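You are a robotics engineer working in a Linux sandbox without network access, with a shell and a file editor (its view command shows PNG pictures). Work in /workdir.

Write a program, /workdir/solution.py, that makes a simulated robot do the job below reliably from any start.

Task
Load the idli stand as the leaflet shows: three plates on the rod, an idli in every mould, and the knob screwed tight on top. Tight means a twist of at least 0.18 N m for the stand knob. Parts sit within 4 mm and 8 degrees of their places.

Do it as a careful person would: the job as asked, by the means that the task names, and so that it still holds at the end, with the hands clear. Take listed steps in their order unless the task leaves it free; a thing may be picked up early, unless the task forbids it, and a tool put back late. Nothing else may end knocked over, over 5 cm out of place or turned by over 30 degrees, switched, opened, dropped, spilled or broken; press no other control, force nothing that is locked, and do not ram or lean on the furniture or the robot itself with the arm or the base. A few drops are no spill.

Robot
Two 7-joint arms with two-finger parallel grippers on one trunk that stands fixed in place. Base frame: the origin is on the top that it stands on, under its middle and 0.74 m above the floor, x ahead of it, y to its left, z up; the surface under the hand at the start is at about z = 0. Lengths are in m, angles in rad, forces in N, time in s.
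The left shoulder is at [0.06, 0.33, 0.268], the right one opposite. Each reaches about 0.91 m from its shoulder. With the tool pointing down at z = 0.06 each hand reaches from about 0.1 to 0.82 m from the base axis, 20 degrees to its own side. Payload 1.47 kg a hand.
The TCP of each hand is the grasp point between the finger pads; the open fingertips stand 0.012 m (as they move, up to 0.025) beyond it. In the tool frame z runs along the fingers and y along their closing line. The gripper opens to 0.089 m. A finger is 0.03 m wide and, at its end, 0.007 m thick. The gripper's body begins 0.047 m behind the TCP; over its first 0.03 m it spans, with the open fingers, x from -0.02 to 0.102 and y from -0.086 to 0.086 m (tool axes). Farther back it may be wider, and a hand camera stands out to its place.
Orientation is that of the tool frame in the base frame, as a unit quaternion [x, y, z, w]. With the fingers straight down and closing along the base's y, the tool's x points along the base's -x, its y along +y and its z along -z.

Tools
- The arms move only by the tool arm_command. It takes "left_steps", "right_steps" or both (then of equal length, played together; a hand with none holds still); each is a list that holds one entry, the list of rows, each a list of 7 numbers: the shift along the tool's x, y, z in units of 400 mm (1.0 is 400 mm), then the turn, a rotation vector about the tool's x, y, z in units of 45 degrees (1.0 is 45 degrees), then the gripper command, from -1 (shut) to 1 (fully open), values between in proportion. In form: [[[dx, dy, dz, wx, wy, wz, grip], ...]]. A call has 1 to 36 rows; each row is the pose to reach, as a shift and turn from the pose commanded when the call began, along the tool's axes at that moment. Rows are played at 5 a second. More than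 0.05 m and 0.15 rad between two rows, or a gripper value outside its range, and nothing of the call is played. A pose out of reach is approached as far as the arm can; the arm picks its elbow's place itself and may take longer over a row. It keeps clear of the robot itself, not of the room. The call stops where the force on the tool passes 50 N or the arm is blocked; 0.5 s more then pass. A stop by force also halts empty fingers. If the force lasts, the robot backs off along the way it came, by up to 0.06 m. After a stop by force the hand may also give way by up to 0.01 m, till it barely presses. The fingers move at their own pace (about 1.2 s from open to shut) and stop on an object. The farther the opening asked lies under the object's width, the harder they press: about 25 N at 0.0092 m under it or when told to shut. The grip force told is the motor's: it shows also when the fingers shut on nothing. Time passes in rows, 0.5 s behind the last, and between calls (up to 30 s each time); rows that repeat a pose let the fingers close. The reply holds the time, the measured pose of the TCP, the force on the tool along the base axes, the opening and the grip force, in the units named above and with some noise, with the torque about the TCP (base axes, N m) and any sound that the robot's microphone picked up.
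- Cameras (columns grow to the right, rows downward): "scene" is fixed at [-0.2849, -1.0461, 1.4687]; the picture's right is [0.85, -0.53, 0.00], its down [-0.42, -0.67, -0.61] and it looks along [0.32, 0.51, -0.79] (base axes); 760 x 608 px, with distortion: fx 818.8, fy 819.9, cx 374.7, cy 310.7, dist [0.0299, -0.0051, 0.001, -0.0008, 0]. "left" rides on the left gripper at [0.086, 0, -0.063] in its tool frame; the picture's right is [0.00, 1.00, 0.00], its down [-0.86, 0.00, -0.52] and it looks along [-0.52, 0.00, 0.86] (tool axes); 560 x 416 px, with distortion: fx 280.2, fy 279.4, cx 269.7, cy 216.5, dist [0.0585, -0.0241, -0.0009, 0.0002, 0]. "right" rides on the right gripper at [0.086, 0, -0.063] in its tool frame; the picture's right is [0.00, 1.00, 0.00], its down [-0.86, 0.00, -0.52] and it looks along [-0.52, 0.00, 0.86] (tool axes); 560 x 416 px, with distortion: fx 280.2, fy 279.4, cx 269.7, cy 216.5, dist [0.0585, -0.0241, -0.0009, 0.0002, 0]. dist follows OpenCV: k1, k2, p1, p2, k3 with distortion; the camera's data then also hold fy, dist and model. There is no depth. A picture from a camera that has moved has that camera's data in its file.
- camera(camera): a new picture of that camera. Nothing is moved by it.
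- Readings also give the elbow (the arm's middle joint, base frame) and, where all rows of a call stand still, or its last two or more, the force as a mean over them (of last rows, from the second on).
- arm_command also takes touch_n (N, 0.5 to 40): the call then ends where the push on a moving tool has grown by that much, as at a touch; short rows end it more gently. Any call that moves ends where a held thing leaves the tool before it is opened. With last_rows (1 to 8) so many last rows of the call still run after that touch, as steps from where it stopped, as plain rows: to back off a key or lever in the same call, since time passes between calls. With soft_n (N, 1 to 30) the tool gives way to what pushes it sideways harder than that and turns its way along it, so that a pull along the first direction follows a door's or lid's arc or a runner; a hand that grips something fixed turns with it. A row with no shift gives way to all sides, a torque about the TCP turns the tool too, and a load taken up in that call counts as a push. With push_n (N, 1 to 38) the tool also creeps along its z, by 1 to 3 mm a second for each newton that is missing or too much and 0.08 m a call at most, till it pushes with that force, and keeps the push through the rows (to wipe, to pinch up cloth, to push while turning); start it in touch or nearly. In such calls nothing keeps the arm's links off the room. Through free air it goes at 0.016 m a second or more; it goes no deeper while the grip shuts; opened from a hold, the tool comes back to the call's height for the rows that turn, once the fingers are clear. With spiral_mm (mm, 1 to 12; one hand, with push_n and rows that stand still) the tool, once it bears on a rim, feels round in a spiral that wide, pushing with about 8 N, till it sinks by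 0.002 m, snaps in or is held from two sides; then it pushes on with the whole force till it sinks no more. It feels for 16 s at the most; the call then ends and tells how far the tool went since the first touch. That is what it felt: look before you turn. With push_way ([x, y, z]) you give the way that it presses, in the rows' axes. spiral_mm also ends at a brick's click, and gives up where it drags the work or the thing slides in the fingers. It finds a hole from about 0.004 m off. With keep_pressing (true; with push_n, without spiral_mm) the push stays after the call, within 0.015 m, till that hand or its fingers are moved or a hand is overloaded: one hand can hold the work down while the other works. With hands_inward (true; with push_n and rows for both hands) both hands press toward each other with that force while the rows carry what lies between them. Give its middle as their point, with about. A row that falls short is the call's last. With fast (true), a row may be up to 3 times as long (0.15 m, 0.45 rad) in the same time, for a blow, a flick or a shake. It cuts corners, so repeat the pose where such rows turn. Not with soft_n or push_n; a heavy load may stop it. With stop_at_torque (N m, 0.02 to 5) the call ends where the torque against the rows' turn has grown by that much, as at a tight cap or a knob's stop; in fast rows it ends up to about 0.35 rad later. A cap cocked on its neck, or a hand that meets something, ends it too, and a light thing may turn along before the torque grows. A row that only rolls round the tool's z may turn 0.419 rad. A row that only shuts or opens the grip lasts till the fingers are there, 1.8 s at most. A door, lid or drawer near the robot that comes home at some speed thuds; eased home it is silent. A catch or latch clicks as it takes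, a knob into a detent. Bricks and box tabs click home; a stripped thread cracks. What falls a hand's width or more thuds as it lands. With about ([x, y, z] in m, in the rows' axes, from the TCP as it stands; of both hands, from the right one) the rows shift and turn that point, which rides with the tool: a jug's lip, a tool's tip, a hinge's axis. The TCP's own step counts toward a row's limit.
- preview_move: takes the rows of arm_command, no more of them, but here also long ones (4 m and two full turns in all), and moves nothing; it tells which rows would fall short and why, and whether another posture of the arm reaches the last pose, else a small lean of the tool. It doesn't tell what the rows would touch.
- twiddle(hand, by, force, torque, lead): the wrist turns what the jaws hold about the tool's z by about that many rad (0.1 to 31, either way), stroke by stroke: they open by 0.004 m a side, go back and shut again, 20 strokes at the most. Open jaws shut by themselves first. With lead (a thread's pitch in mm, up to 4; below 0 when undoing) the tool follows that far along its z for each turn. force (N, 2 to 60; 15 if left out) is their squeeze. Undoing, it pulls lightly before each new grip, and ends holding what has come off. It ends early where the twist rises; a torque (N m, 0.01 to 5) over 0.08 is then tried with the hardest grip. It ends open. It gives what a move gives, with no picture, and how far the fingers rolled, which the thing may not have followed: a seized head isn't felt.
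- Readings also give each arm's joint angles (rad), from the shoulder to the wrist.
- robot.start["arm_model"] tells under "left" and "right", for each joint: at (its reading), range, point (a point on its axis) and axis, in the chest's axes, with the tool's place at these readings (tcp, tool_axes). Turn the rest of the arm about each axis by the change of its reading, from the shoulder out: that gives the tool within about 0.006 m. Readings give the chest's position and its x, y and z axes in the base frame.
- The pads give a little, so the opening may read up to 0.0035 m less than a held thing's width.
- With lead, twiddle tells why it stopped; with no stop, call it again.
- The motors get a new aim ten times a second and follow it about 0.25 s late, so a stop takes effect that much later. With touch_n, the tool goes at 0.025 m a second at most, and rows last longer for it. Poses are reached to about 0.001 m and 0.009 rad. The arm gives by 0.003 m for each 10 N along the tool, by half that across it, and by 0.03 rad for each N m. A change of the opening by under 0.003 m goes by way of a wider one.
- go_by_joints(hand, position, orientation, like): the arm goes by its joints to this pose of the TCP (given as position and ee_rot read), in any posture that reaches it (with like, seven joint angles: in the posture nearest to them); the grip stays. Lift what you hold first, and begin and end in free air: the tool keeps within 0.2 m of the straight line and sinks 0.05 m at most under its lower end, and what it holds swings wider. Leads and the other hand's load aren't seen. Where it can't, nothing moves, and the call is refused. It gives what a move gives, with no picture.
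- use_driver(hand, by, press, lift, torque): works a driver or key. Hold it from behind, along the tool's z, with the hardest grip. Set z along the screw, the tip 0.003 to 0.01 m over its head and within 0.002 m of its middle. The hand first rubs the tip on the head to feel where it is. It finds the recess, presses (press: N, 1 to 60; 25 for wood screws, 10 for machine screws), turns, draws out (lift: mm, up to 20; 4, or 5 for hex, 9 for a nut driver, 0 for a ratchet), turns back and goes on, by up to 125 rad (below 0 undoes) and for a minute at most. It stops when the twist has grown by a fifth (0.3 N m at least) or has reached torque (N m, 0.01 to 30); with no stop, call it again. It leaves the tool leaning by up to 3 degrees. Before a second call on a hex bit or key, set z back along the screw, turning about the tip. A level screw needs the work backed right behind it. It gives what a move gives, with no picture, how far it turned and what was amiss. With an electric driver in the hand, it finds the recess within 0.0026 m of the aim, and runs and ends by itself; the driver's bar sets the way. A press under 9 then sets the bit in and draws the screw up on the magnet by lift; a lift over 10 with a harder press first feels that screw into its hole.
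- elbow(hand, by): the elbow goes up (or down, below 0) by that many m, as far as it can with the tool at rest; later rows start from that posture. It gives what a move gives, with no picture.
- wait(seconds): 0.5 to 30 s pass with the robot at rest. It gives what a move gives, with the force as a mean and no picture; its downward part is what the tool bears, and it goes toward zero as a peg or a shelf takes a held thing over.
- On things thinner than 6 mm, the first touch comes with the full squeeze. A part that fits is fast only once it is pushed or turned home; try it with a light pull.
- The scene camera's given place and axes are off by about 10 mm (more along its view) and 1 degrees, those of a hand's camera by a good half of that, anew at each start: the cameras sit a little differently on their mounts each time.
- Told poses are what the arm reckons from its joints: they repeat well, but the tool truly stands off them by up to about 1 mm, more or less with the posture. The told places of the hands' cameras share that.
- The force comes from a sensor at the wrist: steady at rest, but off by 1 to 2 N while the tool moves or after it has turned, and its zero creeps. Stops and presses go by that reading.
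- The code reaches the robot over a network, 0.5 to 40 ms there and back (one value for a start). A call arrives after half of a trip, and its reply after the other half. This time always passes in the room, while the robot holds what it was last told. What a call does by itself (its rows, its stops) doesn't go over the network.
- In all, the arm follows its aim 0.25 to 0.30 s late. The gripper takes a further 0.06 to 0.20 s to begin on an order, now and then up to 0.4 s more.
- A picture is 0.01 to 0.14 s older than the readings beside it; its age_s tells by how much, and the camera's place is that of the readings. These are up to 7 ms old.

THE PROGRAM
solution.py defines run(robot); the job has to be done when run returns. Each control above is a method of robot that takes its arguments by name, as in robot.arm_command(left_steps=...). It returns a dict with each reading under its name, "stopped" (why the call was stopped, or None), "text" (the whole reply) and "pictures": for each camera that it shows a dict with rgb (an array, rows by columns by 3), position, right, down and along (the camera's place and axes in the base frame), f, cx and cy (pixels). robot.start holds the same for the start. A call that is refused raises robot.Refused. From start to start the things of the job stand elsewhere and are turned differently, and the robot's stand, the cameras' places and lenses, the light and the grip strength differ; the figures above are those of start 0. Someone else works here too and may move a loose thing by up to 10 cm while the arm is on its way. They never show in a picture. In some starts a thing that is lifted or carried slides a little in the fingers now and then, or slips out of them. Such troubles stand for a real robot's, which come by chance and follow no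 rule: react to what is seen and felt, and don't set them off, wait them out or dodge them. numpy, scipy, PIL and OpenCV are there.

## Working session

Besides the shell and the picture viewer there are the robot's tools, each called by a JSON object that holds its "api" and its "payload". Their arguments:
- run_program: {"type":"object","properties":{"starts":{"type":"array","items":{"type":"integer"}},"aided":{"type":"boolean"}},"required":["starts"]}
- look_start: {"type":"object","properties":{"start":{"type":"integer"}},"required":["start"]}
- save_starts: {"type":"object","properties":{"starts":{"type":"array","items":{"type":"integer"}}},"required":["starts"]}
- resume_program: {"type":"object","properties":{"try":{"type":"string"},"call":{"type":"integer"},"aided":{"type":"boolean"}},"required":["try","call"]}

Start 0 reads:
time_s: 0.0
left_position: [0.39, -0.0359, 0.3294]
left_ee_rot: [0.0, 1.0, 0.0, 0.0]
left_contact_force: [0.0, 0.0, 0.0]
left_moment: [0.0, 0.0, 0.0]
left_opening: 0.089
left_gripper_force: 0.1
left_joint angles: [0.761, 0.047, 0.077, 1.695, -0.003, 1.4, -2.302]
left_elbow: [0.105, 0.2821, 0.5578]
right_position: [0.4393, -0.3746, 0.2844]
right_ee_rot: [0.0, 1.0, 0.0, 0.0]
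right_contact_force: [0.0, 0.0, 0.0]
right_moment: [0.0, 0.0, 0.0]
right_opening: 0.089
right_gripper_force: 0.1
right_joint angles: [-1.018, -0.469, 0.749, 2.196, 0.323, 1.316, 2.733]
right_elbow: [0.0389, -0.228, 0.5469]
chest position: [0.0, 0.0, 0.2682]
chest axes: [[1.0, 0.0, 0.0], [0.0, 1.0, 0.0], [0.0, 0.0, 1.0]]
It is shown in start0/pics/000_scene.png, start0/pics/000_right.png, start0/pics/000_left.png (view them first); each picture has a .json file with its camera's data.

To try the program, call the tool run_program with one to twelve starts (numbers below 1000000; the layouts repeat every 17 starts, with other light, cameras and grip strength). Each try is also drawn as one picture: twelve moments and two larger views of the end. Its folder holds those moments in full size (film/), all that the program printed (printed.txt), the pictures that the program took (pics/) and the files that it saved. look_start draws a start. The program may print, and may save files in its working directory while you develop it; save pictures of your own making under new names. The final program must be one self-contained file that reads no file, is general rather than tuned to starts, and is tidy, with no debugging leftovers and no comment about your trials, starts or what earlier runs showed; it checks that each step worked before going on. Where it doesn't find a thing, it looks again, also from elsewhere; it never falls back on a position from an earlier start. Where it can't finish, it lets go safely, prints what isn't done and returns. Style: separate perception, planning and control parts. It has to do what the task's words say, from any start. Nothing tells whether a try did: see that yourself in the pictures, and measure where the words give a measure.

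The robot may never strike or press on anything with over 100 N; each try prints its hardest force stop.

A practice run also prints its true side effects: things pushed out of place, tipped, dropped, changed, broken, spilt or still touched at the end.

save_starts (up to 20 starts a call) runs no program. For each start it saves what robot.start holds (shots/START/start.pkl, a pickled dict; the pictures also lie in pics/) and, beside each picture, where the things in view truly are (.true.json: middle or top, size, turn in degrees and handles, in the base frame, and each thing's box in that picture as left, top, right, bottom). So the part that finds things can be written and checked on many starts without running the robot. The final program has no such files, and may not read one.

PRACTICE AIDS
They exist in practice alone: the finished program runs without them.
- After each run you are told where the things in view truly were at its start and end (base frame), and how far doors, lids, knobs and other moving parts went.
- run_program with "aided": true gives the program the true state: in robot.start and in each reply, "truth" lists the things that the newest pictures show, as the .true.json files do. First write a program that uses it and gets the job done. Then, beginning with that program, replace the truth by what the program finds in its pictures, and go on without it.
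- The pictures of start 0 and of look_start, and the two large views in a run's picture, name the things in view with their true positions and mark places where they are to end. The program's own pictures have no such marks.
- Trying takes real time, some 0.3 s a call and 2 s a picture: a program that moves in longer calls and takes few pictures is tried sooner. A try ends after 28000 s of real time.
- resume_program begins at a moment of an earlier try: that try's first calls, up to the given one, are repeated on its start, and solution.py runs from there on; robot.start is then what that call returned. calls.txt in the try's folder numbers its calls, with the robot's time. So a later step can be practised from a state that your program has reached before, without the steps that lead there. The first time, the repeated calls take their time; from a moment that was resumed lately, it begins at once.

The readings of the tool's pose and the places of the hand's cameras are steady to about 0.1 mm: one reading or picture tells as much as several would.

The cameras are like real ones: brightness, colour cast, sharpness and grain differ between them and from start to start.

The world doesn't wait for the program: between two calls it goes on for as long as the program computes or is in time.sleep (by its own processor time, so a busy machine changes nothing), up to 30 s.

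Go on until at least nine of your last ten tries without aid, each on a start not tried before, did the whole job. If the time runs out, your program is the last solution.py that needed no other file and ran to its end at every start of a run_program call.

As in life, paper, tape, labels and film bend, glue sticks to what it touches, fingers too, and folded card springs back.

```bash
cd /workdir; ls -laR . | head -50; cat start0/pics/*.json; nproc; free -g
```

```text
.:
total 16
drwxr-xr-x  4 agent agent 4096 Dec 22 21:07 .
drwxr-xr-x 22 root  root  4096 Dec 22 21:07 ..
drwxr-xr-x  2 agent agent 4096 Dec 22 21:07 pics
drwxr-xr-x  3 agent agent 4096 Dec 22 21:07 start0

./pics:
total 8
drwxr-xr-x 2 agent agent 4096 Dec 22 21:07 .
drwxr-xr-x 4 agent agent 4096 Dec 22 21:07 ..

./start0:
total 12
drwxr-xr-x 3 agent agent 4096 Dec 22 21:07 .
drwxr-xr-x 4 agent agent 4096 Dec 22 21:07 ..
drwxr-xr-x 2 agent agent 4096 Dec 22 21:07 pics

./start0/pics:
total 1220
drwxr-xr-x 2 agent agent   4096 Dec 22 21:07 .
drwxr-xr-x 3 agent agent   4096 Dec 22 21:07 ..
-rw-r--r-- 1 agent agent    273 Jan  1  1970 000_left.json
-rw-r--r-- 1 agent agent 281230 Jan  1  1970 000_left.png
-rw-r--r-- 1 agent agent    277 Jan  1  1970 000_right.json
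-rw-r--r-- 1 agent agent 338863 Jan  1  1970 000_right.png
-rw-r--r-- 1 agent agent    278 Jan  1  1970 000_scene.json
-rw-r--r-- 1 agent agent 605710 Jan  1  1970 000_scene.png
{"position": [0.3042, -0.0352, 0.3932], "right": [0.0003, 1.0, -0.0004], "down": [0.8556, -0.0, 0.5177], "along": [0.5177, -0.0005, -0.8556], "f": 280.2, "cx": 269.7, "cy": 216.5, "fy": 279.4, "dist": [0.0585, -0.0241, -0.0009, 0.0002, 0], "model": "radial", "age_s": 0.11}{"position": [0.3528, -0.3752, 0.3478], "right": [0.0006, 1.0, -0.0003], "down": [0.8557, -0.0003, 0.5176], "along": [0.5176, -0.0005, -0.8557], "f": 280.2, "cx": 269.7, "cy": 216.5, "fy": 279.4, "dist": [0.0585, -0.0241, -0.0009, 0.0002, 0], "model": "radial", "age_s": 0.097}{"position": [-0.2849, -1.0461, 1.4687], "right": [0.8471, -0.5314, 0.0], "down": [-0.4221, -0.6728, -0.6076], "along": [0.3229, 0.5147, -0.7942], "f": 818.8, "cx": 374.7, "cy": 310.7, "fy": 819.9, "dist": [0.0299, -0.0051, 0.001, -0.0008, 0], "model": "radial", "age_s": 0.087}2
               total        used        free      shared  buff/cache   available
Mem:               3           0           3           0           0           3
Swap:              0           0           0
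```

View /workdir/start0/pics/000_scene.png

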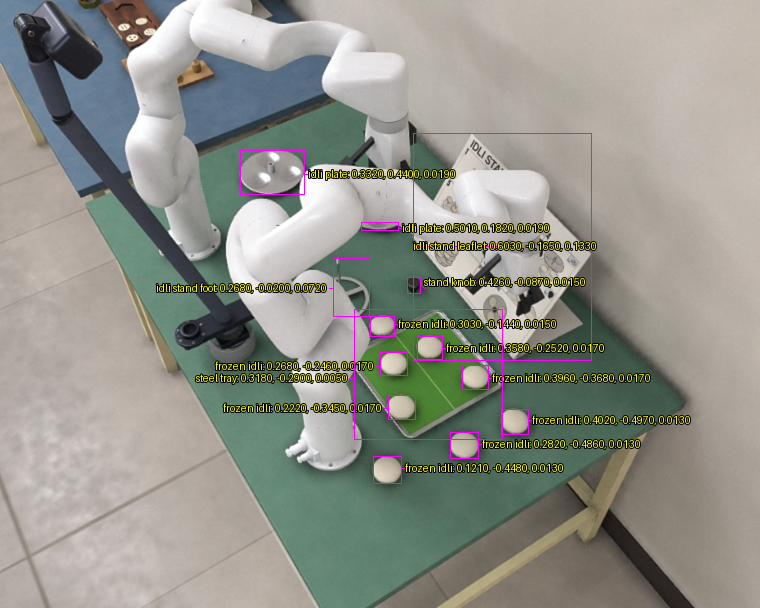

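View /workdir/start0/pics/000_right.png

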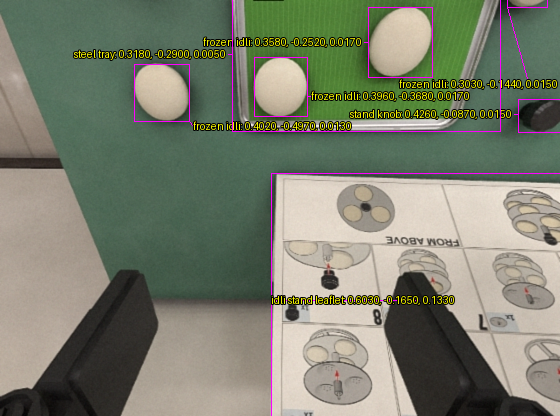

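View /workdir/start0/pics/000_left.png

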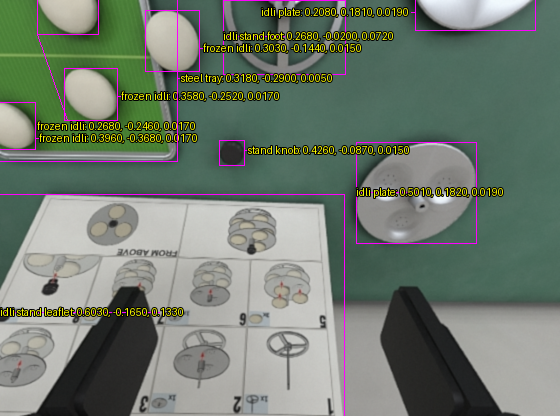

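{"api": "save_starts", "payload": {"starts": [0,1,2,3,4,5,6,7,8,9,10,11,12,13,14,15,16]}}

```text
shots/0: start.pkl, pics/000_scene.true.json, pics/000_right.true.json, pics/000_left.true.json
shots/1: start.pkl, pics/000_scene.true.json, pics/000_right.true.json, pics/000_left.true.json
shots/2: start.pkl, pics/000_scene.true.json, pics/000_right.true.json, pics/000_left.true.json
shots/3: start.pkl, pics/000_scene.true.json, pics/000_right.true.json, pics/000_left.true.json
shots/4: start.pkl, pics/000_scene.true.json, pics/000_right.true.json, pics/000_left.true.json
shots/5: start.pkl, pics/000_scene.true.json, pics/000_right.true.json, pics/000_left.true.json
shots/6: start.pkl, pics/000_scene.true.json, pics/000_right.true.json, pics/000_left.true.json
shots/7: start.pkl, pics/000_scene.true.json, pics/000_right.true.json, pics/000_left.true.json
shots/8: start.pkl, pics/000_scene.true.json, pics/000_right.true.json, pics/000_left.true.json
shots/9: start.pkl, pics/000_scene.true.json, pics/000_right.true.json, pics/000_left.true.json
shots/10: start.pkl, pics/000_scene.true.json, pics/000_right.true.json, pics/000_left.true.json
shots/11: start.pkl, pics/000_scene.true.json, pics/000_right.true.json, pics/000_left.true.json
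shots/12: start.pkl, pics/000_scene.true.json, pics/000_right.true.json, pics/000_left.true.json
shots/13: start.pkl, pics/000_scene.true.json, pics/000_right.true.json, pics/000_left.true.json
shots/14: start.pkl, pics/000_scene.true.json, pics/000_right.true.json, pics/000_left.true.json
shots/15: start.pkl, pics/000_scene.true.json, pics/000_right.true.json, pics/000_left.true.json
shots/16: start.pkl, pics/000_scene.true.json, pics/000_right.true.json, pics/000_left.true.json
```

```bash
cd /workdir; ls shots/0 shots/0/pics; cat shots/0/pics/000_scene.true.json; echo; cat shots/0/pics/000_left.true.json; python3 -c "
import pickle
d=pickle.load(open('shots/0/start.pkl','rb'))
for k,v in d.items():
    if k!='pictures': print(k,v)
for k,v in d['pictures'].items(): print(k,{a:(b if a!='rgb' else b.shape) for a,b in v.items()})
"; python3 -c "import cv2,scipy,numpy,sys;print(cv2.__version__,scipy.__version__,numpy.__version__,sys.version)"; pip list 2>/dev/null
```

```text
shots/0:
pics
start.pkl

shots/0/pics:
000_left.json
000_left.png
000_left.true.json
000_right.json
000_right.png
000_right.true.json
000_scene.json
000_scene.png
000_scene.true.json
{"time_s": 0.0, "things": [{"name": "idli stand foot", "centre": [0.268, -0.02, 0.072], "size": [0.132, 0.132, 0.145], "yaw": -90.0, "tilt": 0, "foot_top_z": [0.0, 0.145], "box": [333, 258, 369, 316]}, {"name": "idli plate", "centre": [0.208, 0.181, 0.019], "size": [0.166, 0.166, 0.038], "yaw": -87.0, "tilt": 0, "foot_top_z": [0.0, 0.038]}, {"name": "frozen idli", "centre": [0.303, -0.144, 0.015], "size": [0.056, 0.056, 0.025], "yaw": -125.0, "tilt": 11, "foot_top_z": [-0.005, 0.034], "box": [370, 316, 394, 336]}, {"name": "frozen idli", "centre": [0.222, -0.345, 0.017], "size": [0.056, 0.056, 0.025], "yaw": -17.0, "tilt":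 0, "foot_top_z": [0.004, 0.029], "box": [388, 395, 415, 419]}, {"name": "frozen idli", "centre": [0.121, -0.448, 0.013], "size": [0.056, 0.056, 0.025], "yaw": -23.0, "tilt": 0, "foot_top_z": [0.0, 0.025], "box": [373, 456, 401, 483]}, {"name": "idli plate", "centre": [0.501, 0.182, 0.019], "size": [0.166, 0.166, 0.038], "yaw": -34.0, "tilt": 0, "foot_top_z": [0.0, 0.038], "box": [361, 222, 398, 230]}, {"name": "frozen idli", "centre": [0.402, -0.497, 0.013], "size": [0.056, 0.056, 0.025], "yaw": -97.0, "tilt": 0, "foot_top_z": [0.0, 0.025], "box": [501, 409, 528, 434]}, {"name": "frozen idli", "centre": [0.282, -0.486, 0.013], "size": [0.056, 0.056, 0.025], "yaw": 162.0, "tilt": 0, "foot_top_z": [0.0, 0.025], "box": [450, 432, 478, 458]}, {"name": "idli plate", "centre": [0.332, 0.44, 0.019], "size": [0.166, 0.166, 0.038], "yaw": 45.0, "tilt": 0, "foot_top_z": [0.0, 0.038], "box": [240, 150, 304, 194]}, {"name": "frozen idli", "centre": [0.268, -0.246, 0.017], "size": [0.056, 0.056, 0.025], "yaw": 95.0, "tilt": 0, "foot_top_z": [0.004, 0.029], "box": [380, 352, 407, 375]}, {"name": "frozen idli", "centre": [0.358, -0.252, 0.017], "size": [0.056, 0.056, 0.025], "yaw": -118.0, "tilt": 0, "foot_top_z": [0.004, 0.029], "box": [417, 336, 442, 359]}, {"name": "frozen idli", "centre": [0.396, -0.368, 0.017], "size": [0.056, 0.056, 0.025], "yaw": -90.0, "tilt": 0, "foot_top_z": [0.004, 0.029], "box": [462, 365, 488, 389]}, {"name": "stand knob", "centre": [0.426, -0.087, 0.015], "size": [0.032, 0.032, 0.03], "yaw": -158.0, "tilt": 0, "foot_top_z": [0.0, 0.03], "box": [407, 277, 420, 293]}, {"name": "steel tray", "centre": [0.318, -0.29, 0.005], "size": [0.25, 0.25, 0.009], "yaw": -90.0, "tilt": 0, "foot_top_z": [0.0, 0.009], "box": [354, 309, 502, 439]}, {"name": "idli stand leaflet",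 "centre": [0.603, -0.165, 0.133], "size": [0.42, 0.193, 0.265], "yaw": -92.0, "tilt": 0, "foot_top_z": [0.0, 0.265], "box": [413, 133, 591, 360]}]}
{"time_s": 0.0, "things": [{"name": "idli stand foot", "centre": [0.268, -0.02, 0.072], "size": [0.132, 0.132, 0.145], "yaw": -90.0, "tilt": 0, "foot_top_z": [0.0, 0.145], "box": [223, 0, 345, 74]}, {"name": "idli plate", "centre": [0.208, 0.181, 0.019], "size": [0.166, 0.166, 0.038], "yaw": -87.0, "tilt": 0, "foot_top_z": [0.0, 0.038], "box": [415, -2, 535, 30]}, {"name": "frozen idli", "centre": [0.303, -0.144, 0.015], "size": [0.056, 0.056, 0.025], "yaw": -125.0, "tilt": 11, "foot_top_z": [-0.005, 0.034], "box": [145, 10, 199, 71]}, {"name": "frozen idli", "centre": [0.222, -0.345, 0.017], "size": [0.056, 0.056, 0.025], "yaw": -17.0, "tilt": 0, "foot_top_z": [0.004, 0.029]}, {"name": "frozen idli", "centre": [0.121, -0.448, 0.013], "size": [0.056, 0.056, 0.025], "yaw": -23.0, "tilt": 0, "foot_top_z": [0.0, 0.025]}, {"name": "idli plate", "centre": [0.501, 0.182, 0.019], "size": [0.166, 0.166, 0.038], "yaw": -34.0, "tilt": 0, "foot_top_z": [0.0, 0.038], "box": [356, 142, 476, 243]}, {"name": "frozen idli", "centre": [0.402, -0.497, 0.013], "size": [0.056, 0.056, 0.025], "yaw": -97.0, "tilt": 0, "foot_top_z": [0.0, 0.025]}, {"name": "frozen idli", "centre": [0.282, -0.486, 0.013], "size": [0.056, 0.056, 0.025], "yaw": 162.0, "tilt": 0, "foot_top_z": [0.0, 0.025]}, {"name": "idli plate", "centre": [0.332, 0.44, 0.019], "size": [0.166, 0.166, 0.038], "yaw": 45.0, "tilt": 0, "foot_top_z": [0.0, 0.038]}, {"name": "frozen idli", "centre": [0.268, -0.246, 0.017], "size": [0.056, 0.056, 0.025], "yaw": 95.0, "tilt": 0, "foot_top_z": [0.004, 0.029], "box": [37, -2, 98, 34]}, {"name": "frozen idli", "centre": [0.358, -0.252, 0.017],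 "size": [0.056, 0.056, 0.025], "yaw": -118.0, "tilt": 0, "foot_top_z": [0.004, 0.029], "box": [64, 68, 117, 120]}, {"name": "frozen idli", "centre": [0.396, -0.368, 0.017], "size": [0.056, 0.056, 0.025], "yaw": -90.0, "tilt": 0, "foot_top_z": [0.004, 0.029], "box": [-20, 102, 35, 149]}, {"name": "stand knob", "centre": [0.426, -0.087, 0.015], "size": [0.032, 0.032, 0.03], "yaw": -158.0, "tilt": 0, "foot_top_z": [0.0, 0.03], "box": [219, 140, 244, 165]}, {"name": "steel tray", "centre": [0.318, -0.29, 0.005], "size": [0.25, 0.25, 0.009], "yaw": -90.0, "tilt": 0, "foot_top_z": [0.0, 0.009], "box": [-26, -1, 177, 161]}, {"name": "idli stand leaflet", "centre": [0.603, -0.165, 0.133], "size": [0.42, 0.193, 0.265], "yaw": -92.0, "tilt": 0, "foot_top_z": [0.0, 0.265], "box": [-26, 194, 344, 433]}]}stopped None
text time_s: 0.0
left_position: [0.39, -0.0359, 0.3294]
left_ee_rot: [0.0, 1.0, 0.0, 0.0]
left_contact_force: [0.0, 0.0, 0.0]
left_moment: [0.0, 0.0, 0.0]
left_opening: 0.089
left_gripper_force: 0.1
left_joint angles: [0.761, 0.047, 0.077, 1.695, -0.003, 1.4, -2.302]
left_elbow: [0.105, 0.2821, 0.5578]
right_position: [0.4393, -0.3746, 0.2844]
right_ee_rot: [0.0, 1.0, 0.0, 0.0]
right_contact_force: [0.0, 0.0, 0.0]
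right_moment: [0.0, 0.0, 0.0]
right_opening: 0.089
right_gripper_force: 0.1
right_joint angles: [-1.018, -0.469, 0.749, 2.196, 0.323, 1.316, 2.733]
right_elbow: [0.0389, -0.228, 0.5469]
chest position: [0.0, 0.0, 0.2682]
chest axes: [[1.0, 0.0, 0.0], [0.0, 1.0, 0.0], [0.0, 0.0, 1.0]]
time_s 0.0
left_position [0.39, -0.0359, 0.3294]
left_ee_rot [0.0, 1.0, 0.0, 0.0]
left_contact_force [0.0, 0.0, 0.0]
left_moment [0.0, 0.0, 0.0]
left_opening 0.089
left_gripper_force 0.1
left_joint angles [0.761, 0.047, 0.077, 1.695, -0.003, 1.4, -2.302]
left_elbow [0.105, 0.2821, 0.5578]
right_position [0.4393, -0.3746, 0.2844]
right_ee_rot [0.0, 1.0, 0.0, 0.0]
right_contact_force [0.0, 0.0, 0.0]
right_moment [0.0, 0.0, 0.0]
right_opening 0.089
right_gripper_force 0.1
right_joint angles [-1.018, -0.469, 0.749, 2.196, 0.323, 1.316, 2.733]
right_elbow [0.0389, -0.228, 0.5469]
chest position [0.0, 0.0, 0.2682]
chest axes [[1.0, 0.0, 0.0], [0.0, 1.0, 0.0], [0.0, 0.0, 1.0]]
arm_model {'left': {'at': [0.76184, 0.04677, 0.07732, 1.69471, -0.00349, 1.40028, -2.30174], 'range': [[-3.05433, 3.05433], [-2.02458, 2.05949], [-3.05433, 3.05433], [-0.05236, 3.15905], [-3.05433, 3.05433], [-1.65806, 3.10669], [-3.05433, 3.05433]], 'point': [[0.06, 0.33, 0.0], [0.06, 0.33, 0.0], [0.0699, 0.3205, 0.2927], [0.105, 0.2815, 0.2903], [0.3393, 0.0206, 0.3085], [0.3393, 0.0206, 0.3085], [0.3901, -0.0359, 0.2115]], 'axis': [[0.0, 0.0, -1.0], [0.6902, 0.7236, 0.0], [-0.0339, 0.0323, -0.9989], [0.744, 0.6682, -0.0036], [-0.658, 0.7336, 0.1697], [0.7444, 0.6677, -0.0002], [0.0001, 0.0001, 1.0]], 'slides': [False, False, False, False, False, False, False], 'tcp': [0.39, -0.036, 0.0617], 'tool_axes': [[-1.0, -0.0003, 0.0001], [-0.0003, 1.0, -0.0001], [-0.0001, -0.0001, -1.0]]}, 'right': {'at': [-1.01683, -0.4688, 0.74875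, 2.19475, 0.32358, 1.31563, 2.73266], 'range': [[-3.05433, 3.05433], [-2.02458, 2.05949], [-3.05433, 3.05433], [-0.05236, 3.15905], [-3.05433, 3.05433], [-1.65806, 3.10669], [-3.05433, 3.05433]], 'point': [[0.06, -0.33, 0.0], [0.06, -0.33, 0.0], [-0.0096, -0.2174, 0.2614], [0.0388, -0.2278, 0.2788], [0.3697, -0.3444, 0.2634], [0.3697, -0.3444, 0.2634], [0.4394, -0.3746, 0.1663]], 'axis': [[0.0, 0.0, 1.0], [0.8504, 0.5261, 0.0], [-0.2377, 0.3842, 0.8921], [0.3034, 0.9019, -0.3076], [0.8877, -0.3848, -0.2527], [0.3978, 0.9175, 0.0001], [-0.0001, 0.0001, -1.0]], 'slides': [False, False, False, False, False, False, False], 'tcp': [0.4394, -0.3746, 0.0165], 'tool_axes': [[-1.0, 0.0001, 0.0001], [0.0001, 1.0, 0.0001], [-0.0001, 0.0001, -1.0]]}}
scene {'position': array([-0.2849, -1.0461,  1.4687]), 'right': array([ 0.8471, -0.5314,  0.    ]), 'down': array([-0.4221, -0.6728, -0.6076]), 'along': array([ 0.3229,  0.5147, -0.7942]), 'f': 818.8, 'cx': 374.7, 'cy': 310.7, 'fy': 819.9, 'dist': array([ 0.0299, -0.0051,  0.001 , -0.0008,  0.    ]), 'model': 'radial', 'age_s': 0.087, 'rgb': (608, 760, 3)}
right {'position': array([ 0.3528, -0.3752,  0.3478]), 'right': array([ 6.e-04,  1.e+00, -3.e-04]), 'down': array([ 8.557e-01, -3.000e-04,  5.176e-01]), 'along': array([ 5.176e-01, -5.000e-04, -8.557e-01]), 'f': 280.2, 'cx': 269.7, 'cy': 216.5, 'fy': 279.4, 'dist': array([ 0.0585, -0.0241, -0.0009,  0.0002,  0.    ]), 'model': 'radial', 'age_s': 0.097, 'rgb': (416, 560, 3)}
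left {'position': array([ 0.3042, -0.0352,  0.3932]), 'right': array([ 3.e-04,  1.e+00, -4.e-04]), 'down': array([ 0.8556, -0.    ,  0.5177]), 'along': array([ 5.177e-01, -5.000e-04, -8.556e-01]), 'f': 280.2, 'cx': 269.7, 'cy': 216.5, 'fy': 279.4, 'dist': array([ 0.0585, -0.0241, -0.0009,  0.0002,  0.    ]), 'model': 'radial', 'age_s': 0.11, 'rgb': (416, 560, 3)}
4.12.0 1.16.1 2.3.5 3.13.15 (main, Aug  5 2026, 12:25:43) [GCC 15.3.0]
```

```bash
cd /workdir; mkdir -p v; cat > /tmp/a.py <<'E'
import json,pickle,cv2,numpy as np
ims=[]
for s in range(17):
    d=pickle.load(open(f'shots/{s}/start.pkl','rb'))
    t=json.load(open(f'shots/{s}/pics/000_scene.true.json'))['things']
    print('start',s,'L',d['left_position'],'R',d['right_position'],'chest',d['chest position'],d['chest axes'][0], 'cam',d['pictures']['scene']['position'], d['arm_model']['left']['point'][0], d['left_ee_rot'])
    for n in ['idli stand foot','idli plate','stand knob','steel tray','idli stand leaflet','frozen idli']:
        print('   ',n,[(x['centre'],x['yaw'],x['tilt']) if n!='frozen idli' else (x['centre'],x['tilt']) for x in t if x['name']==n], {tuple(x['size']) for x in t if x['name']==n})
    print('    other',[x for x in t if x['name'] not in ['idli stand foot','idli plate','stand knob','steel tray','idli stand leaflet','frozen idli']])
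    ims.append(d['pictures']['scene']['rgb'])
for k in range(0,17,4):
    a=(ims[k:k+4]+[ims[0]*0]*4)[:4]
    cv2.imwrite(f'v/scenes{k}.png',np.vstack([np.hstack(a[:2]),np.hstack(a[2:])])[:,:,::-1])
E
python3 /tmp/a.py
```

```text
start 0 L [0.39, -0.0359, 0.3294] R [0.4393, -0.3746, 0.2844] chest [0.0, 0.0, 0.2682] [1.0, 0.0, 0.0] cam [-0.2849 -1.0461  1.4687] [0.06, 0.33, 0.0] [0.0, 1.0, 0.0, 0.0]
    idli stand foot [([0.268, -0.02, 0.072], -90.0, 0)] {(0.132, 0.132, 0.145)}
    idli plate [([0.208, 0.181, 0.019], -87.0, 0), ([0.501, 0.182, 0.019], -34.0, 0), ([0.332, 0.44, 0.019], 45.0, 0)] {(0.166, 0.166, 0.038)}
    stand knob [([0.426, -0.087, 0.015], -158.0, 0)] {(0.032, 0.032, 0.03)}
    steel tray [([0.318, -0.29, 0.005], -90.0, 0)] {(0.25, 0.25, 0.009)}
    idli stand leaflet [([0.603, -0.165, 0.133], -92.0, 0)] {(0.42, 0.193, 0.265)}
    frozen idli [([0.303, -0.144, 0.015], 11), ([0.222, -0.345, 0.017], 0), ([0.121, -0.448, 0.013], 0), ([0.402, -0.497, 0.013], 0), ([0.282, -0.486, 0.013], 0), ([0.268, -0.246, 0.017], 0), ([0.358, -0.252, 0.017], 0), ([0.396, -0.368, 0.017], 0)] {(0.056, 0.056, 0.025)}
    other []
start 1 L [0.4582, -0.0615, 0.2249] R [0.3725, -0.3909, 0.3195] chest [0.0, 0.0, 0.2678] [1.0, 0.0, 0.0] cam [-0.1765 -0.7401  0.8235] [0.06, 0.33, 0.0] [0.0, 1.0, 0.0, -0.001]
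    idli stand foot [([0.289, -0.169, 0.072], 96.0, 0)] {(0.132, 0.132, 0.145)}
    idli plate [([0.483, 0.119, 0.019], -83.0, 0), ([0.472, 0.337, 0.019], -90.0, 0)] {(0.166, 0.166, 0.038)}
    stand knob [([0.507, -0.205, 0.015], 17.0, 0)] {(0.032, 0.032, 0.03)}
    steel tray [([0.368, -0.39, 0.005], -90.0, 0)] {(0.25, 0.25, 0.009)}
    idli stand leaflet [([0.674, -0.254, 0.133], -91.0, 0)] {(0.42, 0.193, 0.265)}
    frozen idli [([0.182, -0.458, 0.013], 0), ([0.316, -0.435, 0.017], 0), ([0.44, -0.391, 0.017], 0), ([0.3, -0.303, 0.017], 0), ([0.224, -0.57, 0.013], 0), ([0.446, -0.312, 0.017], 0), ([0.421, -0.172, 0.013], 0), ([0.442, -0.605, 0.013], 0)] {(0.056, 0.056, 0.025)}
    other []
start 2 L [0.4356, 0.1564, 0.2951] R [0.455, -0.2033, 0.2551] chest [-0.0001, 0.0, 0.268] [1.0, 0.0004, 0.0] cam [-0.0132  0.0296  1.1609] [0.06, 0.33, 0.0] [-0.002, 1.0, -0.001, -0.002]
    idli stand foot [([0.18, 0.037, 0.072], 144.0, 0)] {(0.132, 0.132, 0.145)}
    idli plate [([0.248, 0.24, 0.019], -81.0, 0), ([0.556, 0.323, 0.019], -147.0, 0), ([0.16, 0.481, 0.019], 175.0, 0)] {(0.166, 0.166, 0.038)}
    stand knob [([0.393, 0.084, 0.015], 7.0, 0)] {(0.032, 0.032, 0.03)}
    steel tray [([0.327, -0.215, 0.005], -87.0, 0)] {(0.25, 0.25, 0.009)}
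    idli stand leaflet [([0.616, -0.101, 0.133], -89.0, 0)] {(0.42, 0.193, 0.265)}
    frozen idli [([0.126, -0.2, 0.013], 0), ([0.186, -0.328, 0.015], 10), ([0.217, -0.418, 0.013], 0), ([0.381, -0.012, 0.013], 0), ([0.267, -0.214, 0.017], 0), ([0.33, -0.293, 0.017], 0), ([0.434, -0.431, 0.013], 0), ([0.404, -0.211, 0.017], 0), ([0.408, -0.289, 0.017], 0)] {(0.056, 0.056, 0.025)}
    other []
start 3 L [0.3794, 0.0967, 0.3301] R [0.4, -0.2329, 0.3046] chest [-0.0002, -0.0002, 0.2682] [1.0, 0.0004, 0.0] cam [-0.1434 -0.4494  0.8975] [0.06, 0.33, 0.0] [-0.001, 1.0, 0.0, 0.0]
    idli stand foot [([0.336, 0.055, 0.072], 29.0, 0)] {(0.132, 0.132, 0.145)}
    idli plate [([0.281, 0.284, 0.019], -83.0, 0), ([0.526, 0.289, 0.019], -38.0, 0), ([0.308, 0.568, 0.019], -35.0, 0)] {(0.166, 0.166, 0.038)}
    stand knob [([0.512, 0.047, 0.015], -7.0, 0)] {(0.032, 0.032, 0.03)}
    steel tray [([0.37, -0.184, 0.005], -89.0, 0)] {(0.25, 0.25, 0.009)}
    idli stand leaflet [([0.662, -0.05, 0.133], -90.0, 0)] {(0.42, 0.193, 0.265)}
    frozen idli [([0.161, 0.142, 0.013], 0), ([0.382, -0.394, 0.013], 0), ([0.269, -0.249, 0.017], 4), ([0.273, -0.096, 0.017], 0), ([0.421, -0.231, 0.017], 0), ([0.518, -0.353, 0.013], 0), ([0.435, -0.09, 0.017], 0), ([0.518, -0.212, 0.014], 9), ([0.263, -0.397, 0.013], 0)] {(0.056, 0.056, 0.025)}
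    other []
start 4 L [0.4803, 0.4301, 0.2697] R [0.4629, 0.0, 0.2823] chest [-0.0001, -0.0, 0.2679] [1.0, 0.0, 0.0] cam [-0.3644  1.2362  0.848 ] [0.06, 0.33, 0.0] [0.001, 1.0, 0.001, 0.001]
    idli stand foot [([0.245, 0.203, 0.072], 160.0, 0)] {(0.132, 0.132, 0.145)}
    idli plate [([0.245, 0.426, 0.019], -84.0, 0), ([0.594, 0.436, 0.019], -83.0, 0), ([0.387, 0.652, 0.019], 68.0, 0)] {(0.166, 0.166, 0.038)}
    stand knob [([0.382, 0.356, 0.015], 0.0, 0)] {(0.032, 0.032, 0.03)}
    steel tray [([0.368, -0.09, 0.005], -90.0, 0)] {(0.25, 0.25, 0.009)}
    idli stand leaflet [([0.662, 0.044, 0.133], -88.0, 0)] {(0.42, 0.193, 0.265)}
    frozen idli [([0.418, 0.267, 0.013], 0), ([0.132, -0.117, 0.013], 0), ([0.338, -0.27, 0.013], 0), ([0.495, 0.121, 0.013], 0), ([0.206, -0.25, 0.013], 0), ([0.088, 0.083, 0.013], 0), ([0.493, -0.248, 0.013], 0), ([0.446, -0.168, 0.017], 0)] {(0.056, 0.056, 0.025)}
    other []
start 5 L [0.4262, 0.1806, 0.3038] R [0.3527, -0.1705, 0.3229] chest [-0.0001, -0.0001, 0.2681] [1.0, 0.0, 0.0] cam [-0.0556 -0.658   1.3062] [0.06, 0.33, 0.0] [-0.001, 1.0, 0.0, -0.001]
    idli stand foot [([0.318, -0.02, 0.072], -90.0, 0)] {(0.132, 0.132, 0.145)}
    idli plate [([0.239, 0.22, 0.019], -113.0, 0), ([0.525, 0.184, 0.019], -42.0, 0), ([0.406, 0.477, 0.019], 89.0, 0)] {(0.166, 0.166, 0.038)}
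    stand knob [([0.161, -0.139, 0.015], 178.0, 0)] {(0.032, 0.032, 0.03)}
    steel tray [([0.368, -0.29, 0.005], -90.0, 0)] {(0.25, 0.25, 0.009)}
    idli stand leaflet [([0.659, -0.162, 0.133], -93.0, 0)] {(0.42, 0.193, 0.265)}
    frozen idli [([0.271, -0.201, 0.017], 0), ([0.422, -0.503, 0.013], 0), ([0.522, -0.461, 0.013], 0), ([0.45, -0.008, 0.013], 0), ([0.265, -0.501, 0.013], 0), ([0.329, -0.362, 0.017], 0), ([0.446, -0.212, 0.017], 0), ([0.424, -0.294, 0.017], 0), ([0.459, -0.099, 0.013], 0)] {(0.056, 0.056, 0.025)}
    other []
start 6 L [0.4597, 0.0523, 0.2521] R [0.427, -0.3046, 0.251] chest [0.0001, -0.0001, 0.2681] [1.0, 0.0004, 0.0] cam [-0.0465 -0.8829  0.3948] [0.06, 0.33, 0.0] [0.0, 1.0, 0.0, 0.001]
    idli stand foot [([0.223, -0.008, 0.072], 9.0, 0)] {(0.132, 0.132, 0.145)}
    idli plate [([0.291, 0.179, 0.019], -88.0, 0), ([0.526, 0.18, 0.019], -68.0, 0), ([0.37, 0.484, 0.019], -90.0, 0)] {(0.166, 0.166, 0.038)}
    stand knob [([0.486, -0.105, 0.015], -26.0, 0)] {(0.032, 0.032, 0.03)}
    steel tray [([0.368, -0.29, 0.005], -90.0, 0)] {(0.25, 0.25, 0.009)}
    idli stand leaflet [([0.673, -0.182, 0.133], -90.0, 0)] {(0.42, 0.193, 0.265)}
    frozen idli [([0.337, -0.136, 0.013], 0), ([0.181, -0.399, 0.013], 0), ([0.342, -0.453, 0.013], 0), ([0.368, -0.212, 0.017], 0), ([0.368, -0.32, 0.017], 0), ([0.42, -0.027, 0.013], 0), ([0.446, -0.212, 0.017], 0), ([0.47, -0.293, 0.017], 3), ([0.162, -0.216, 0.013], 0)] {(0.056, 0.056, 0.025)}
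    other []
start 7 L [0.3849, -0.0723, 0.3037] R [0.0686, -0.7299, 0.3495] chest [0.0001, 0.0001, 0.268] [1.0, 0.0004, 0.0] cam [ 0.0769 -0.7565  1.0348] [0.06, 0.33, 0.0] [-0.001, 1.0, 0.0, 0.0]
    idli stand foot [([0.255, -0.259, 0.072], 15.0, 0)] {(0.132, 0.132, 0.145)}
    idli plate [([0.197, -0.043, 0.019], 58.0, 0), ([0.448, -0.018, 0.019], -38.0, 0), ([0.541, 0.221, 0.019], 76.0, 0)] {(0.166, 0.166, 0.038)}
    stand knob [([0.5, -0.309, 0.015], 68.0, 0)] {(0.032, 0.032, 0.03)}
    steel tray [] set()
    idli stand leaflet [] set()
    frozen idli [([0.099, -0.531, 0.013], 0), ([0.298, -0.707, 0.013], 0), ([0.291, -0.427, 0.017], 0), ([0.452, -0.21, 0.013], 0), ([0.191, -0.401, 0.013], 0), ([0.43, -0.413, 0.017], 0), ([0.514, -0.399, 0.015], 11), ([0.446, -0.49, 0.017], 0), ([0.485, -0.678, 0.013], 0)] {(0.056, 0.056, 0.025)}
    other []
start 8 L [0.4949, 0.1004, 0.2513] R [0.3497, -0.3031, 0.3473] chest [-0.0, -0.0, 0.268] [1.0, 0.0004, 0.0] cam [-0.0359 -0.0281  1.1037] [0.06, 0.33, 0.0] [-0.001, 1.0, 0.0, 0.0]
    idli stand foot [([0.346, -0.044, 0.072], 1.0, 0)] {(0.132, 0.132, 0.145)}
    idli plate [([0.226, 0.202, 0.019], -175.0, 0), ([0.477, 0.206, 0.019], 78.0, 0), ([0.328, 0.434, 0.019], 82.0, 0)] {(0.166, 0.166, 0.038)}
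    stand knob [([0.226, -0.014, 0.015], -124.0, 0)] {(0.032, 0.032, 0.03)}
    steel tray [([0.368, -0.29, 0.005], -90.0, 0)] {(0.25, 0.25, 0.009)}
    idli stand leaflet [([0.655, -0.16, 0.133], -94.0, 0)] {(0.42, 0.193, 0.265)}
    frozen idli [([0.116, -0.091, 0.013], 0), ([0.458, -0.211, 0.017], 0), ([0.171, -0.464, 0.013], 0), ([0.371, -0.296, 0.017], 0), ([0.144, -0.207, 0.013], 0), ([0.258, -0.481, 0.013], 0), ([0.209, -0.11, 0.013], 0), ([0.491, 0.005, 0.013], 0), ([0.47, -0.377, 0.017], 3)] {(0.056, 0.056, 0.025)}
    other []
start 9 L [0.3789, 0.1, 0.2967] R [0.4888, -0.3771, 0.2591] chest [-0.0001, -0.0, 0.268] [1.0, 0.0004, 0.0] cam [ 0.0733 -0.2059  1.1556] [0.06, 0.33, 0.0] [-0.001, 1.0, 0.0, 0.0]
    idli stand foot [([0.242, 0.007, 0.072], -97.0, 0)] {(0.132, 0.132, 0.145)}
    idli plate [([0.284, 0.193, 0.019], -93.0, 0), ([0.498, 0.18, 0.019], -50.0, 0), ([0.268, 0.472, 0.019], -158.0, 0)] {(0.166, 0.166, 0.038)}
    stand knob [([0.378, -0.087, 0.015], 146.0, 0)] {(0.032, 0.032, 0.03)}
    steel tray [([0.368, -0.29, 0.005], -90.0, 0)] {(0.25, 0.25, 0.009)}
    idli stand leaflet [([0.667, -0.163, 0.133], -90.0, 0)] {(0.42, 0.193, 0.265)}
    frozen idli [([0.354, -0.196, 0.017], 0), ([0.452, -0.218, 0.017], 0), ([0.211, -0.48, 0.013], 0), ([0.524, -0.31, 0.013], 0), ([0.503, -0.092, 0.013], 0), ([0.389, -0.449, 0.013], 0), ([0.122, -0.182, 0.013], 0), ([0.174, -0.28, 0.013], 0), ([0.514, -0.395, 0.015], 11)] {(0.056, 0.056, 0.025)}
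    other []
start 10 L [0.455, 0.0849, 0.257] R [0.444, -0.3483, 0.2517] chest [-0.0, 0.0, 0.2681] [1.0, 0.0004, 0.0] cam [ 0.111 -0.157  1.162] [0.06, 0.33, 0.0] [0.0, 1.0, 0.001, 0.0]
    idli stand foot [([0.338, -0.04, 0.072], -88.0, 0)] {(0.132, 0.132, 0.145)}
    idli plate [([0.269, 0.175, 0.019], -108.0, 0), ([0.521, 0.174, 0.019], -59.0, 0), ([0.331, 0.433, 0.019], -55.0, 0)] {(0.166, 0.166, 0.038)}
    stand knob [([0.213, 0.005, 0.015], 159.0, 0)] {(0.032, 0.032, 0.03)}
    steel tray [([0.368, -0.29, 0.005], -90.0, 0)] {(0.25, 0.25, 0.009)}
    idli stand leaflet [([0.67, -0.187, 0.133], -88.0, 0)] {(0.42, 0.193, 0.265)}
    frozen idli [([0.29, -0.212, 0.017], 0), ([0.178, -0.295, 0.013], 0), ([0.184, -0.097, 0.013], 0), ([0.368, -0.212, 0.017], 0), ([0.374, -0.351, 0.017], 0), ([0.189, -0.437, 0.013], 0), ([0.514, -0.264, 0.015], 11), ([0.475, -0.082, 0.013], 0), ([0.382, -0.468, 0.013], 0)] {(0.056, 0.056, 0.025)}
    other []
start 11 L [0.4307, 0.3202, 0.2547] R [0.458, -0.0663, 0.2476] chest [-0.0, -0.0, 0.2681] [1.0, 0.0004, 0.0] cam [-0.0402  0.2366  1.1782] [0.06, 0.33, 0.0] [0.0, 1.0, 0.0, 0.0]
    idli stand foot [([0.195, 0.149, 0.072], 168.0, 0)] {(0.132, 0.132, 0.145)}
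    idli plate [([0.273, 0.345, 0.019], -102.0, 0), ([0.533, 0.386, 0.019], -40.0, 0), ([0.421, 0.647, 0.019], 151.0, 0)] {(0.166, 0.166, 0.038)}
    stand knob [([0.481, 0.167, 0.015], -15.0, 0)] {(0.032, 0.032, 0.03)}
    steel tray [([0.368, -0.09, 0.005], -90.0, 0)] {(0.25, 0.25, 0.009)}
    idli stand leaflet [([0.662, 0.05, 0.133], -90.0, 0)] {(0.42, 0.193, 0.265)}
    frozen idli [([0.39, 0.193, 0.013], 0), ([0.185, -0.234, 0.013], 0), ([0.209, -0.028, 0.013], 0), ([0.363, -0.043, 0.017], 0), ([0.361, -0.166, 0.017], 0), ([0.411, 0.092, 0.013], 0), ([0.127, -0.146, 0.013], 0), ([0.331, -0.248, 0.013], 0), ([0.501, -0.267, 0.013], 0)] {(0.056, 0.056, 0.025)}
    other []
start 12 L [0.4586, -0.0618, 0.2588] R [0.3866, -0.5111, 0.2858] chest [-0.0001, -0.0001, 0.268] [1.0, 0.0, 0.0] cam [-0.022  -0.9681  0.4867] [0.06, 0.33, 0.0] [0.0, 1.0, 0.0, 0.0]
    idli stand foot [([0.35, -0.136, 0.072], 78.0, 0)] {(0.132, 0.132, 0.145)}
    idli plate [([0.231, 0.078, 0.019], -21.0, 0), ([0.555, 0.093, 0.019], -90.0, 0), ([0.394, 0.323, 0.019], 165.0, 0)] {(0.166, 0.166, 0.038)}
    stand knob [([0.481, -0.024, 0.015], 171.0, 0)] {(0.032, 0.032, 0.03)}
    steel tray [([0.368, -0.39, 0.005], -90.0, 0)] {(0.25, 0.25, 0.009)}
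    idli stand leaflet [([0.663, -0.266, 0.133], -88.0, 0)] {(0.42, 0.193, 0.265)}
    frozen idli [([0.486, -0.204, 0.013], 0), ([0.286, -0.307, 0.017], 0), ([0.258, -0.589, 0.013], 0), ([0.368, -0.312, 0.017], 0), ([0.136, -0.462, 0.013], 0), ([0.409, -0.573, 0.013], 0), ([0.168, -0.264, 0.013], 0), ([0.469, -0.367, 0.017], 3), ([0.392, -0.468, 0.017], 0)] {(0.056, 0.056, 0.025)}
    other []
start 13 L [0.3526, 0.1709, 0.34] R [0.3855, -0.069, 0.3188] chest [-0.0, -0.0001, 0.268] [1.0, 0.0, 0.0] cam [0.1737 1.0763 0.3874] [0.06, 0.33, 0.0] [0.0, 1.0, 0.001, 0.001]
    idli stand foot [([0.304, 0.052, 0.072], -90.0, 0)] {(0.132, 0.132, 0.145)}
    idli plate [([0.282, 0.316, 0.019], -4.0, 0), ([0.577, 0.27, 0.019], 175.0, 0), ([0.362, 0.55, 0.019], 77.0, 0)] {(0.166, 0.166, 0.038)}
    stand knob [([0.261, 0.172, 0.015], -13.0, 0)] {(0.032, 0.032, 0.03)}
    steel tray [([0.368, -0.19, 0.005], -90.0, 0)] {(0.25, 0.25, 0.009)}
    idli stand leaflet [([0.648, -0.12, 0.133], -97.0, 0)] {(0.42, 0.193, 0.265)}
    frozen idli [([0.125, -0.221, 0.013], 0), ([0.336, -0.097, 0.017], 0), ([0.29, -0.268, 0.017], 0), ([0.367, -0.253, 0.017], 0), ([0.244, -0.397, 0.013], 0), ([0.366, -0.373, 0.013], 0), ([0.462, -0.255, 0.017], 0), ([0.442, 0.031, 0.013], 0), ([0.141, -0.038, 0.013], 0)] {(0.056, 0.056, 0.025)}
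    other []
start 14 L [0.4629, 0.0002, 0.3022] R [0.4543, -0.4446, 0.3271] chest [0.0001, 0.0, 0.2681] [1.0, 0.0004, 0.0] cam [ 0.0076 -0.7826  0.9123] [0.06, 0.33, 0.0] [0.0, 1.0, 0.0, 0.0]
    idli stand foot [([0.233, -0.053, 0.072], 95.0, 0)] {(0.132, 0.132, 0.145)}
    idli plate [([0.202, 0.131, 0.019], -83.0, 0), ([0.511, 0.121, 0.019], -48.0, 0), ([0.392, 0.394, 0.019], 138.0, 0)] {(0.166, 0.166, 0.038)}
    stand knob [([0.343, 0.089, 0.015], -147.0, 0)] {(0.032, 0.032, 0.03)}
    steel tray [([0.334, -0.328, 0.005], -85.0, 0)] {(0.25, 0.25, 0.009)}
    idli stand leaflet [([0.612, -0.268, 0.133], -90.0, 0)] {(0.42, 0.193, 0.265)}
    frozen idli [([0.082, -0.516, 0.013], 0), ([0.448, -0.514, 0.013], 0), ([0.379, -0.054, 0.013], 0), ([0.334, -0.328, 0.017], 0), ([0.34, -0.406, 0.017], 0), ([0.016, -0.197, 0.013], 0), ([0.408, -0.176, 0.015], 11), ([0.261, -0.509, 0.013], 0)] {(0.056, 0.056, 0.025)}
    other []
start 15 L [0.4094, 0.2153, 0.2709] R [0.3746, -0.1139, 0.3153] chest [-0.0, -0.0002, 0.2679] [1.0, 0.0, 0.0] cam [-0.0087  0.3275  1.1745] [0.06, 0.33, 0.0] [0.001, 1.0, 0.0, -0.001]
    idli stand foot [([0.169, 0.067, 0.072], 35.0, 0)] {(0.132, 0.132, 0.145)}
    idli plate [([0.307, 0.323, 0.019], -90.0, 0), ([0.534, 0.271, 0.019], -168.0, 0), ([0.332, 0.57, 0.019], 22.0, 0)] {(0.166, 0.166, 0.038)}
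    stand knob [([0.506, 0.119, 0.015], 49.0, 0)] {(0.032, 0.032, 0.03)}
    steel tray [([0.368, -0.19, 0.005], -90.0, 0)] {(0.25, 0.25, 0.009)}
    idli stand leaflet [([0.654, -0.061, 0.133], -89.0, 0)] {(0.42, 0.193, 0.265)}
    frozen idli [([0.34, 0.17, 0.013], 0), ([0.107, -0.217, 0.013], 0), ([0.199, -0.28, 0.013], 0), ([0.348, -0.275, 0.017], 0), ([0.261, -0.376, 0.013], 0), ([0.289, -0.167, 0.017], 0), ([0.409, 0.028, 0.013], 0), ([0.404, -0.379, 0.013], 0), ([0.469, -0.111, 0.017], 2)] {(0.056, 0.056, 0.025)}
    other []
start 16 L [0.4374, 0.1502, 0.2523] R [0.4681, -0.3322, 0.2701] chest [-0.0, 0.0, 0.268] [1.0, 0.0004, 0.0] cam [-0.0055 -0.1402  1.1565] [0.06, 0.33, 0.0] [0.0, 1.0, 0.0, 0.0]
    idli stand foot [([0.289, -0.002, 0.072], -86.0, 0)] {(0.132, 0.132, 0.145)}
    idli plate [([0.195, 0.191, 0.019], -93.0, 0), ([0.499, 0.189, 0.019], -42.0, 0), ([0.387, 0.464, 0.019], 146.0, 0)] {(0.166, 0.166, 0.038)}
    stand knob [([0.41, 0.026, 0.015], -53.0, 0)] {(0.032, 0.032, 0.03)}
    steel tray [([0.368, -0.29, 0.005], -90.0, 0)] {(0.25, 0.25, 0.009)}
    idli stand leaflet [([0.662, -0.15, 0.133], -90.0, 0)] {(0.42, 0.193, 0.265)}
    frozen idli [([0.189, -0.405, 0.013], 0), ([0.29, -0.29, 0.017], 0), ([0.467, -0.127, 0.013], 0), ([0.161, -0.096, 0.013], 0), ([0.371, -0.474, 0.013], 0), ([0.143, -0.245, 0.013], 0), ([0.515, -0.039, 0.013], 0), ([0.297, -0.124, 0.013], 0), ([0.514, -0.309, 0.015], 11)] {(0.056, 0.056, 0.025)}
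    other []
```

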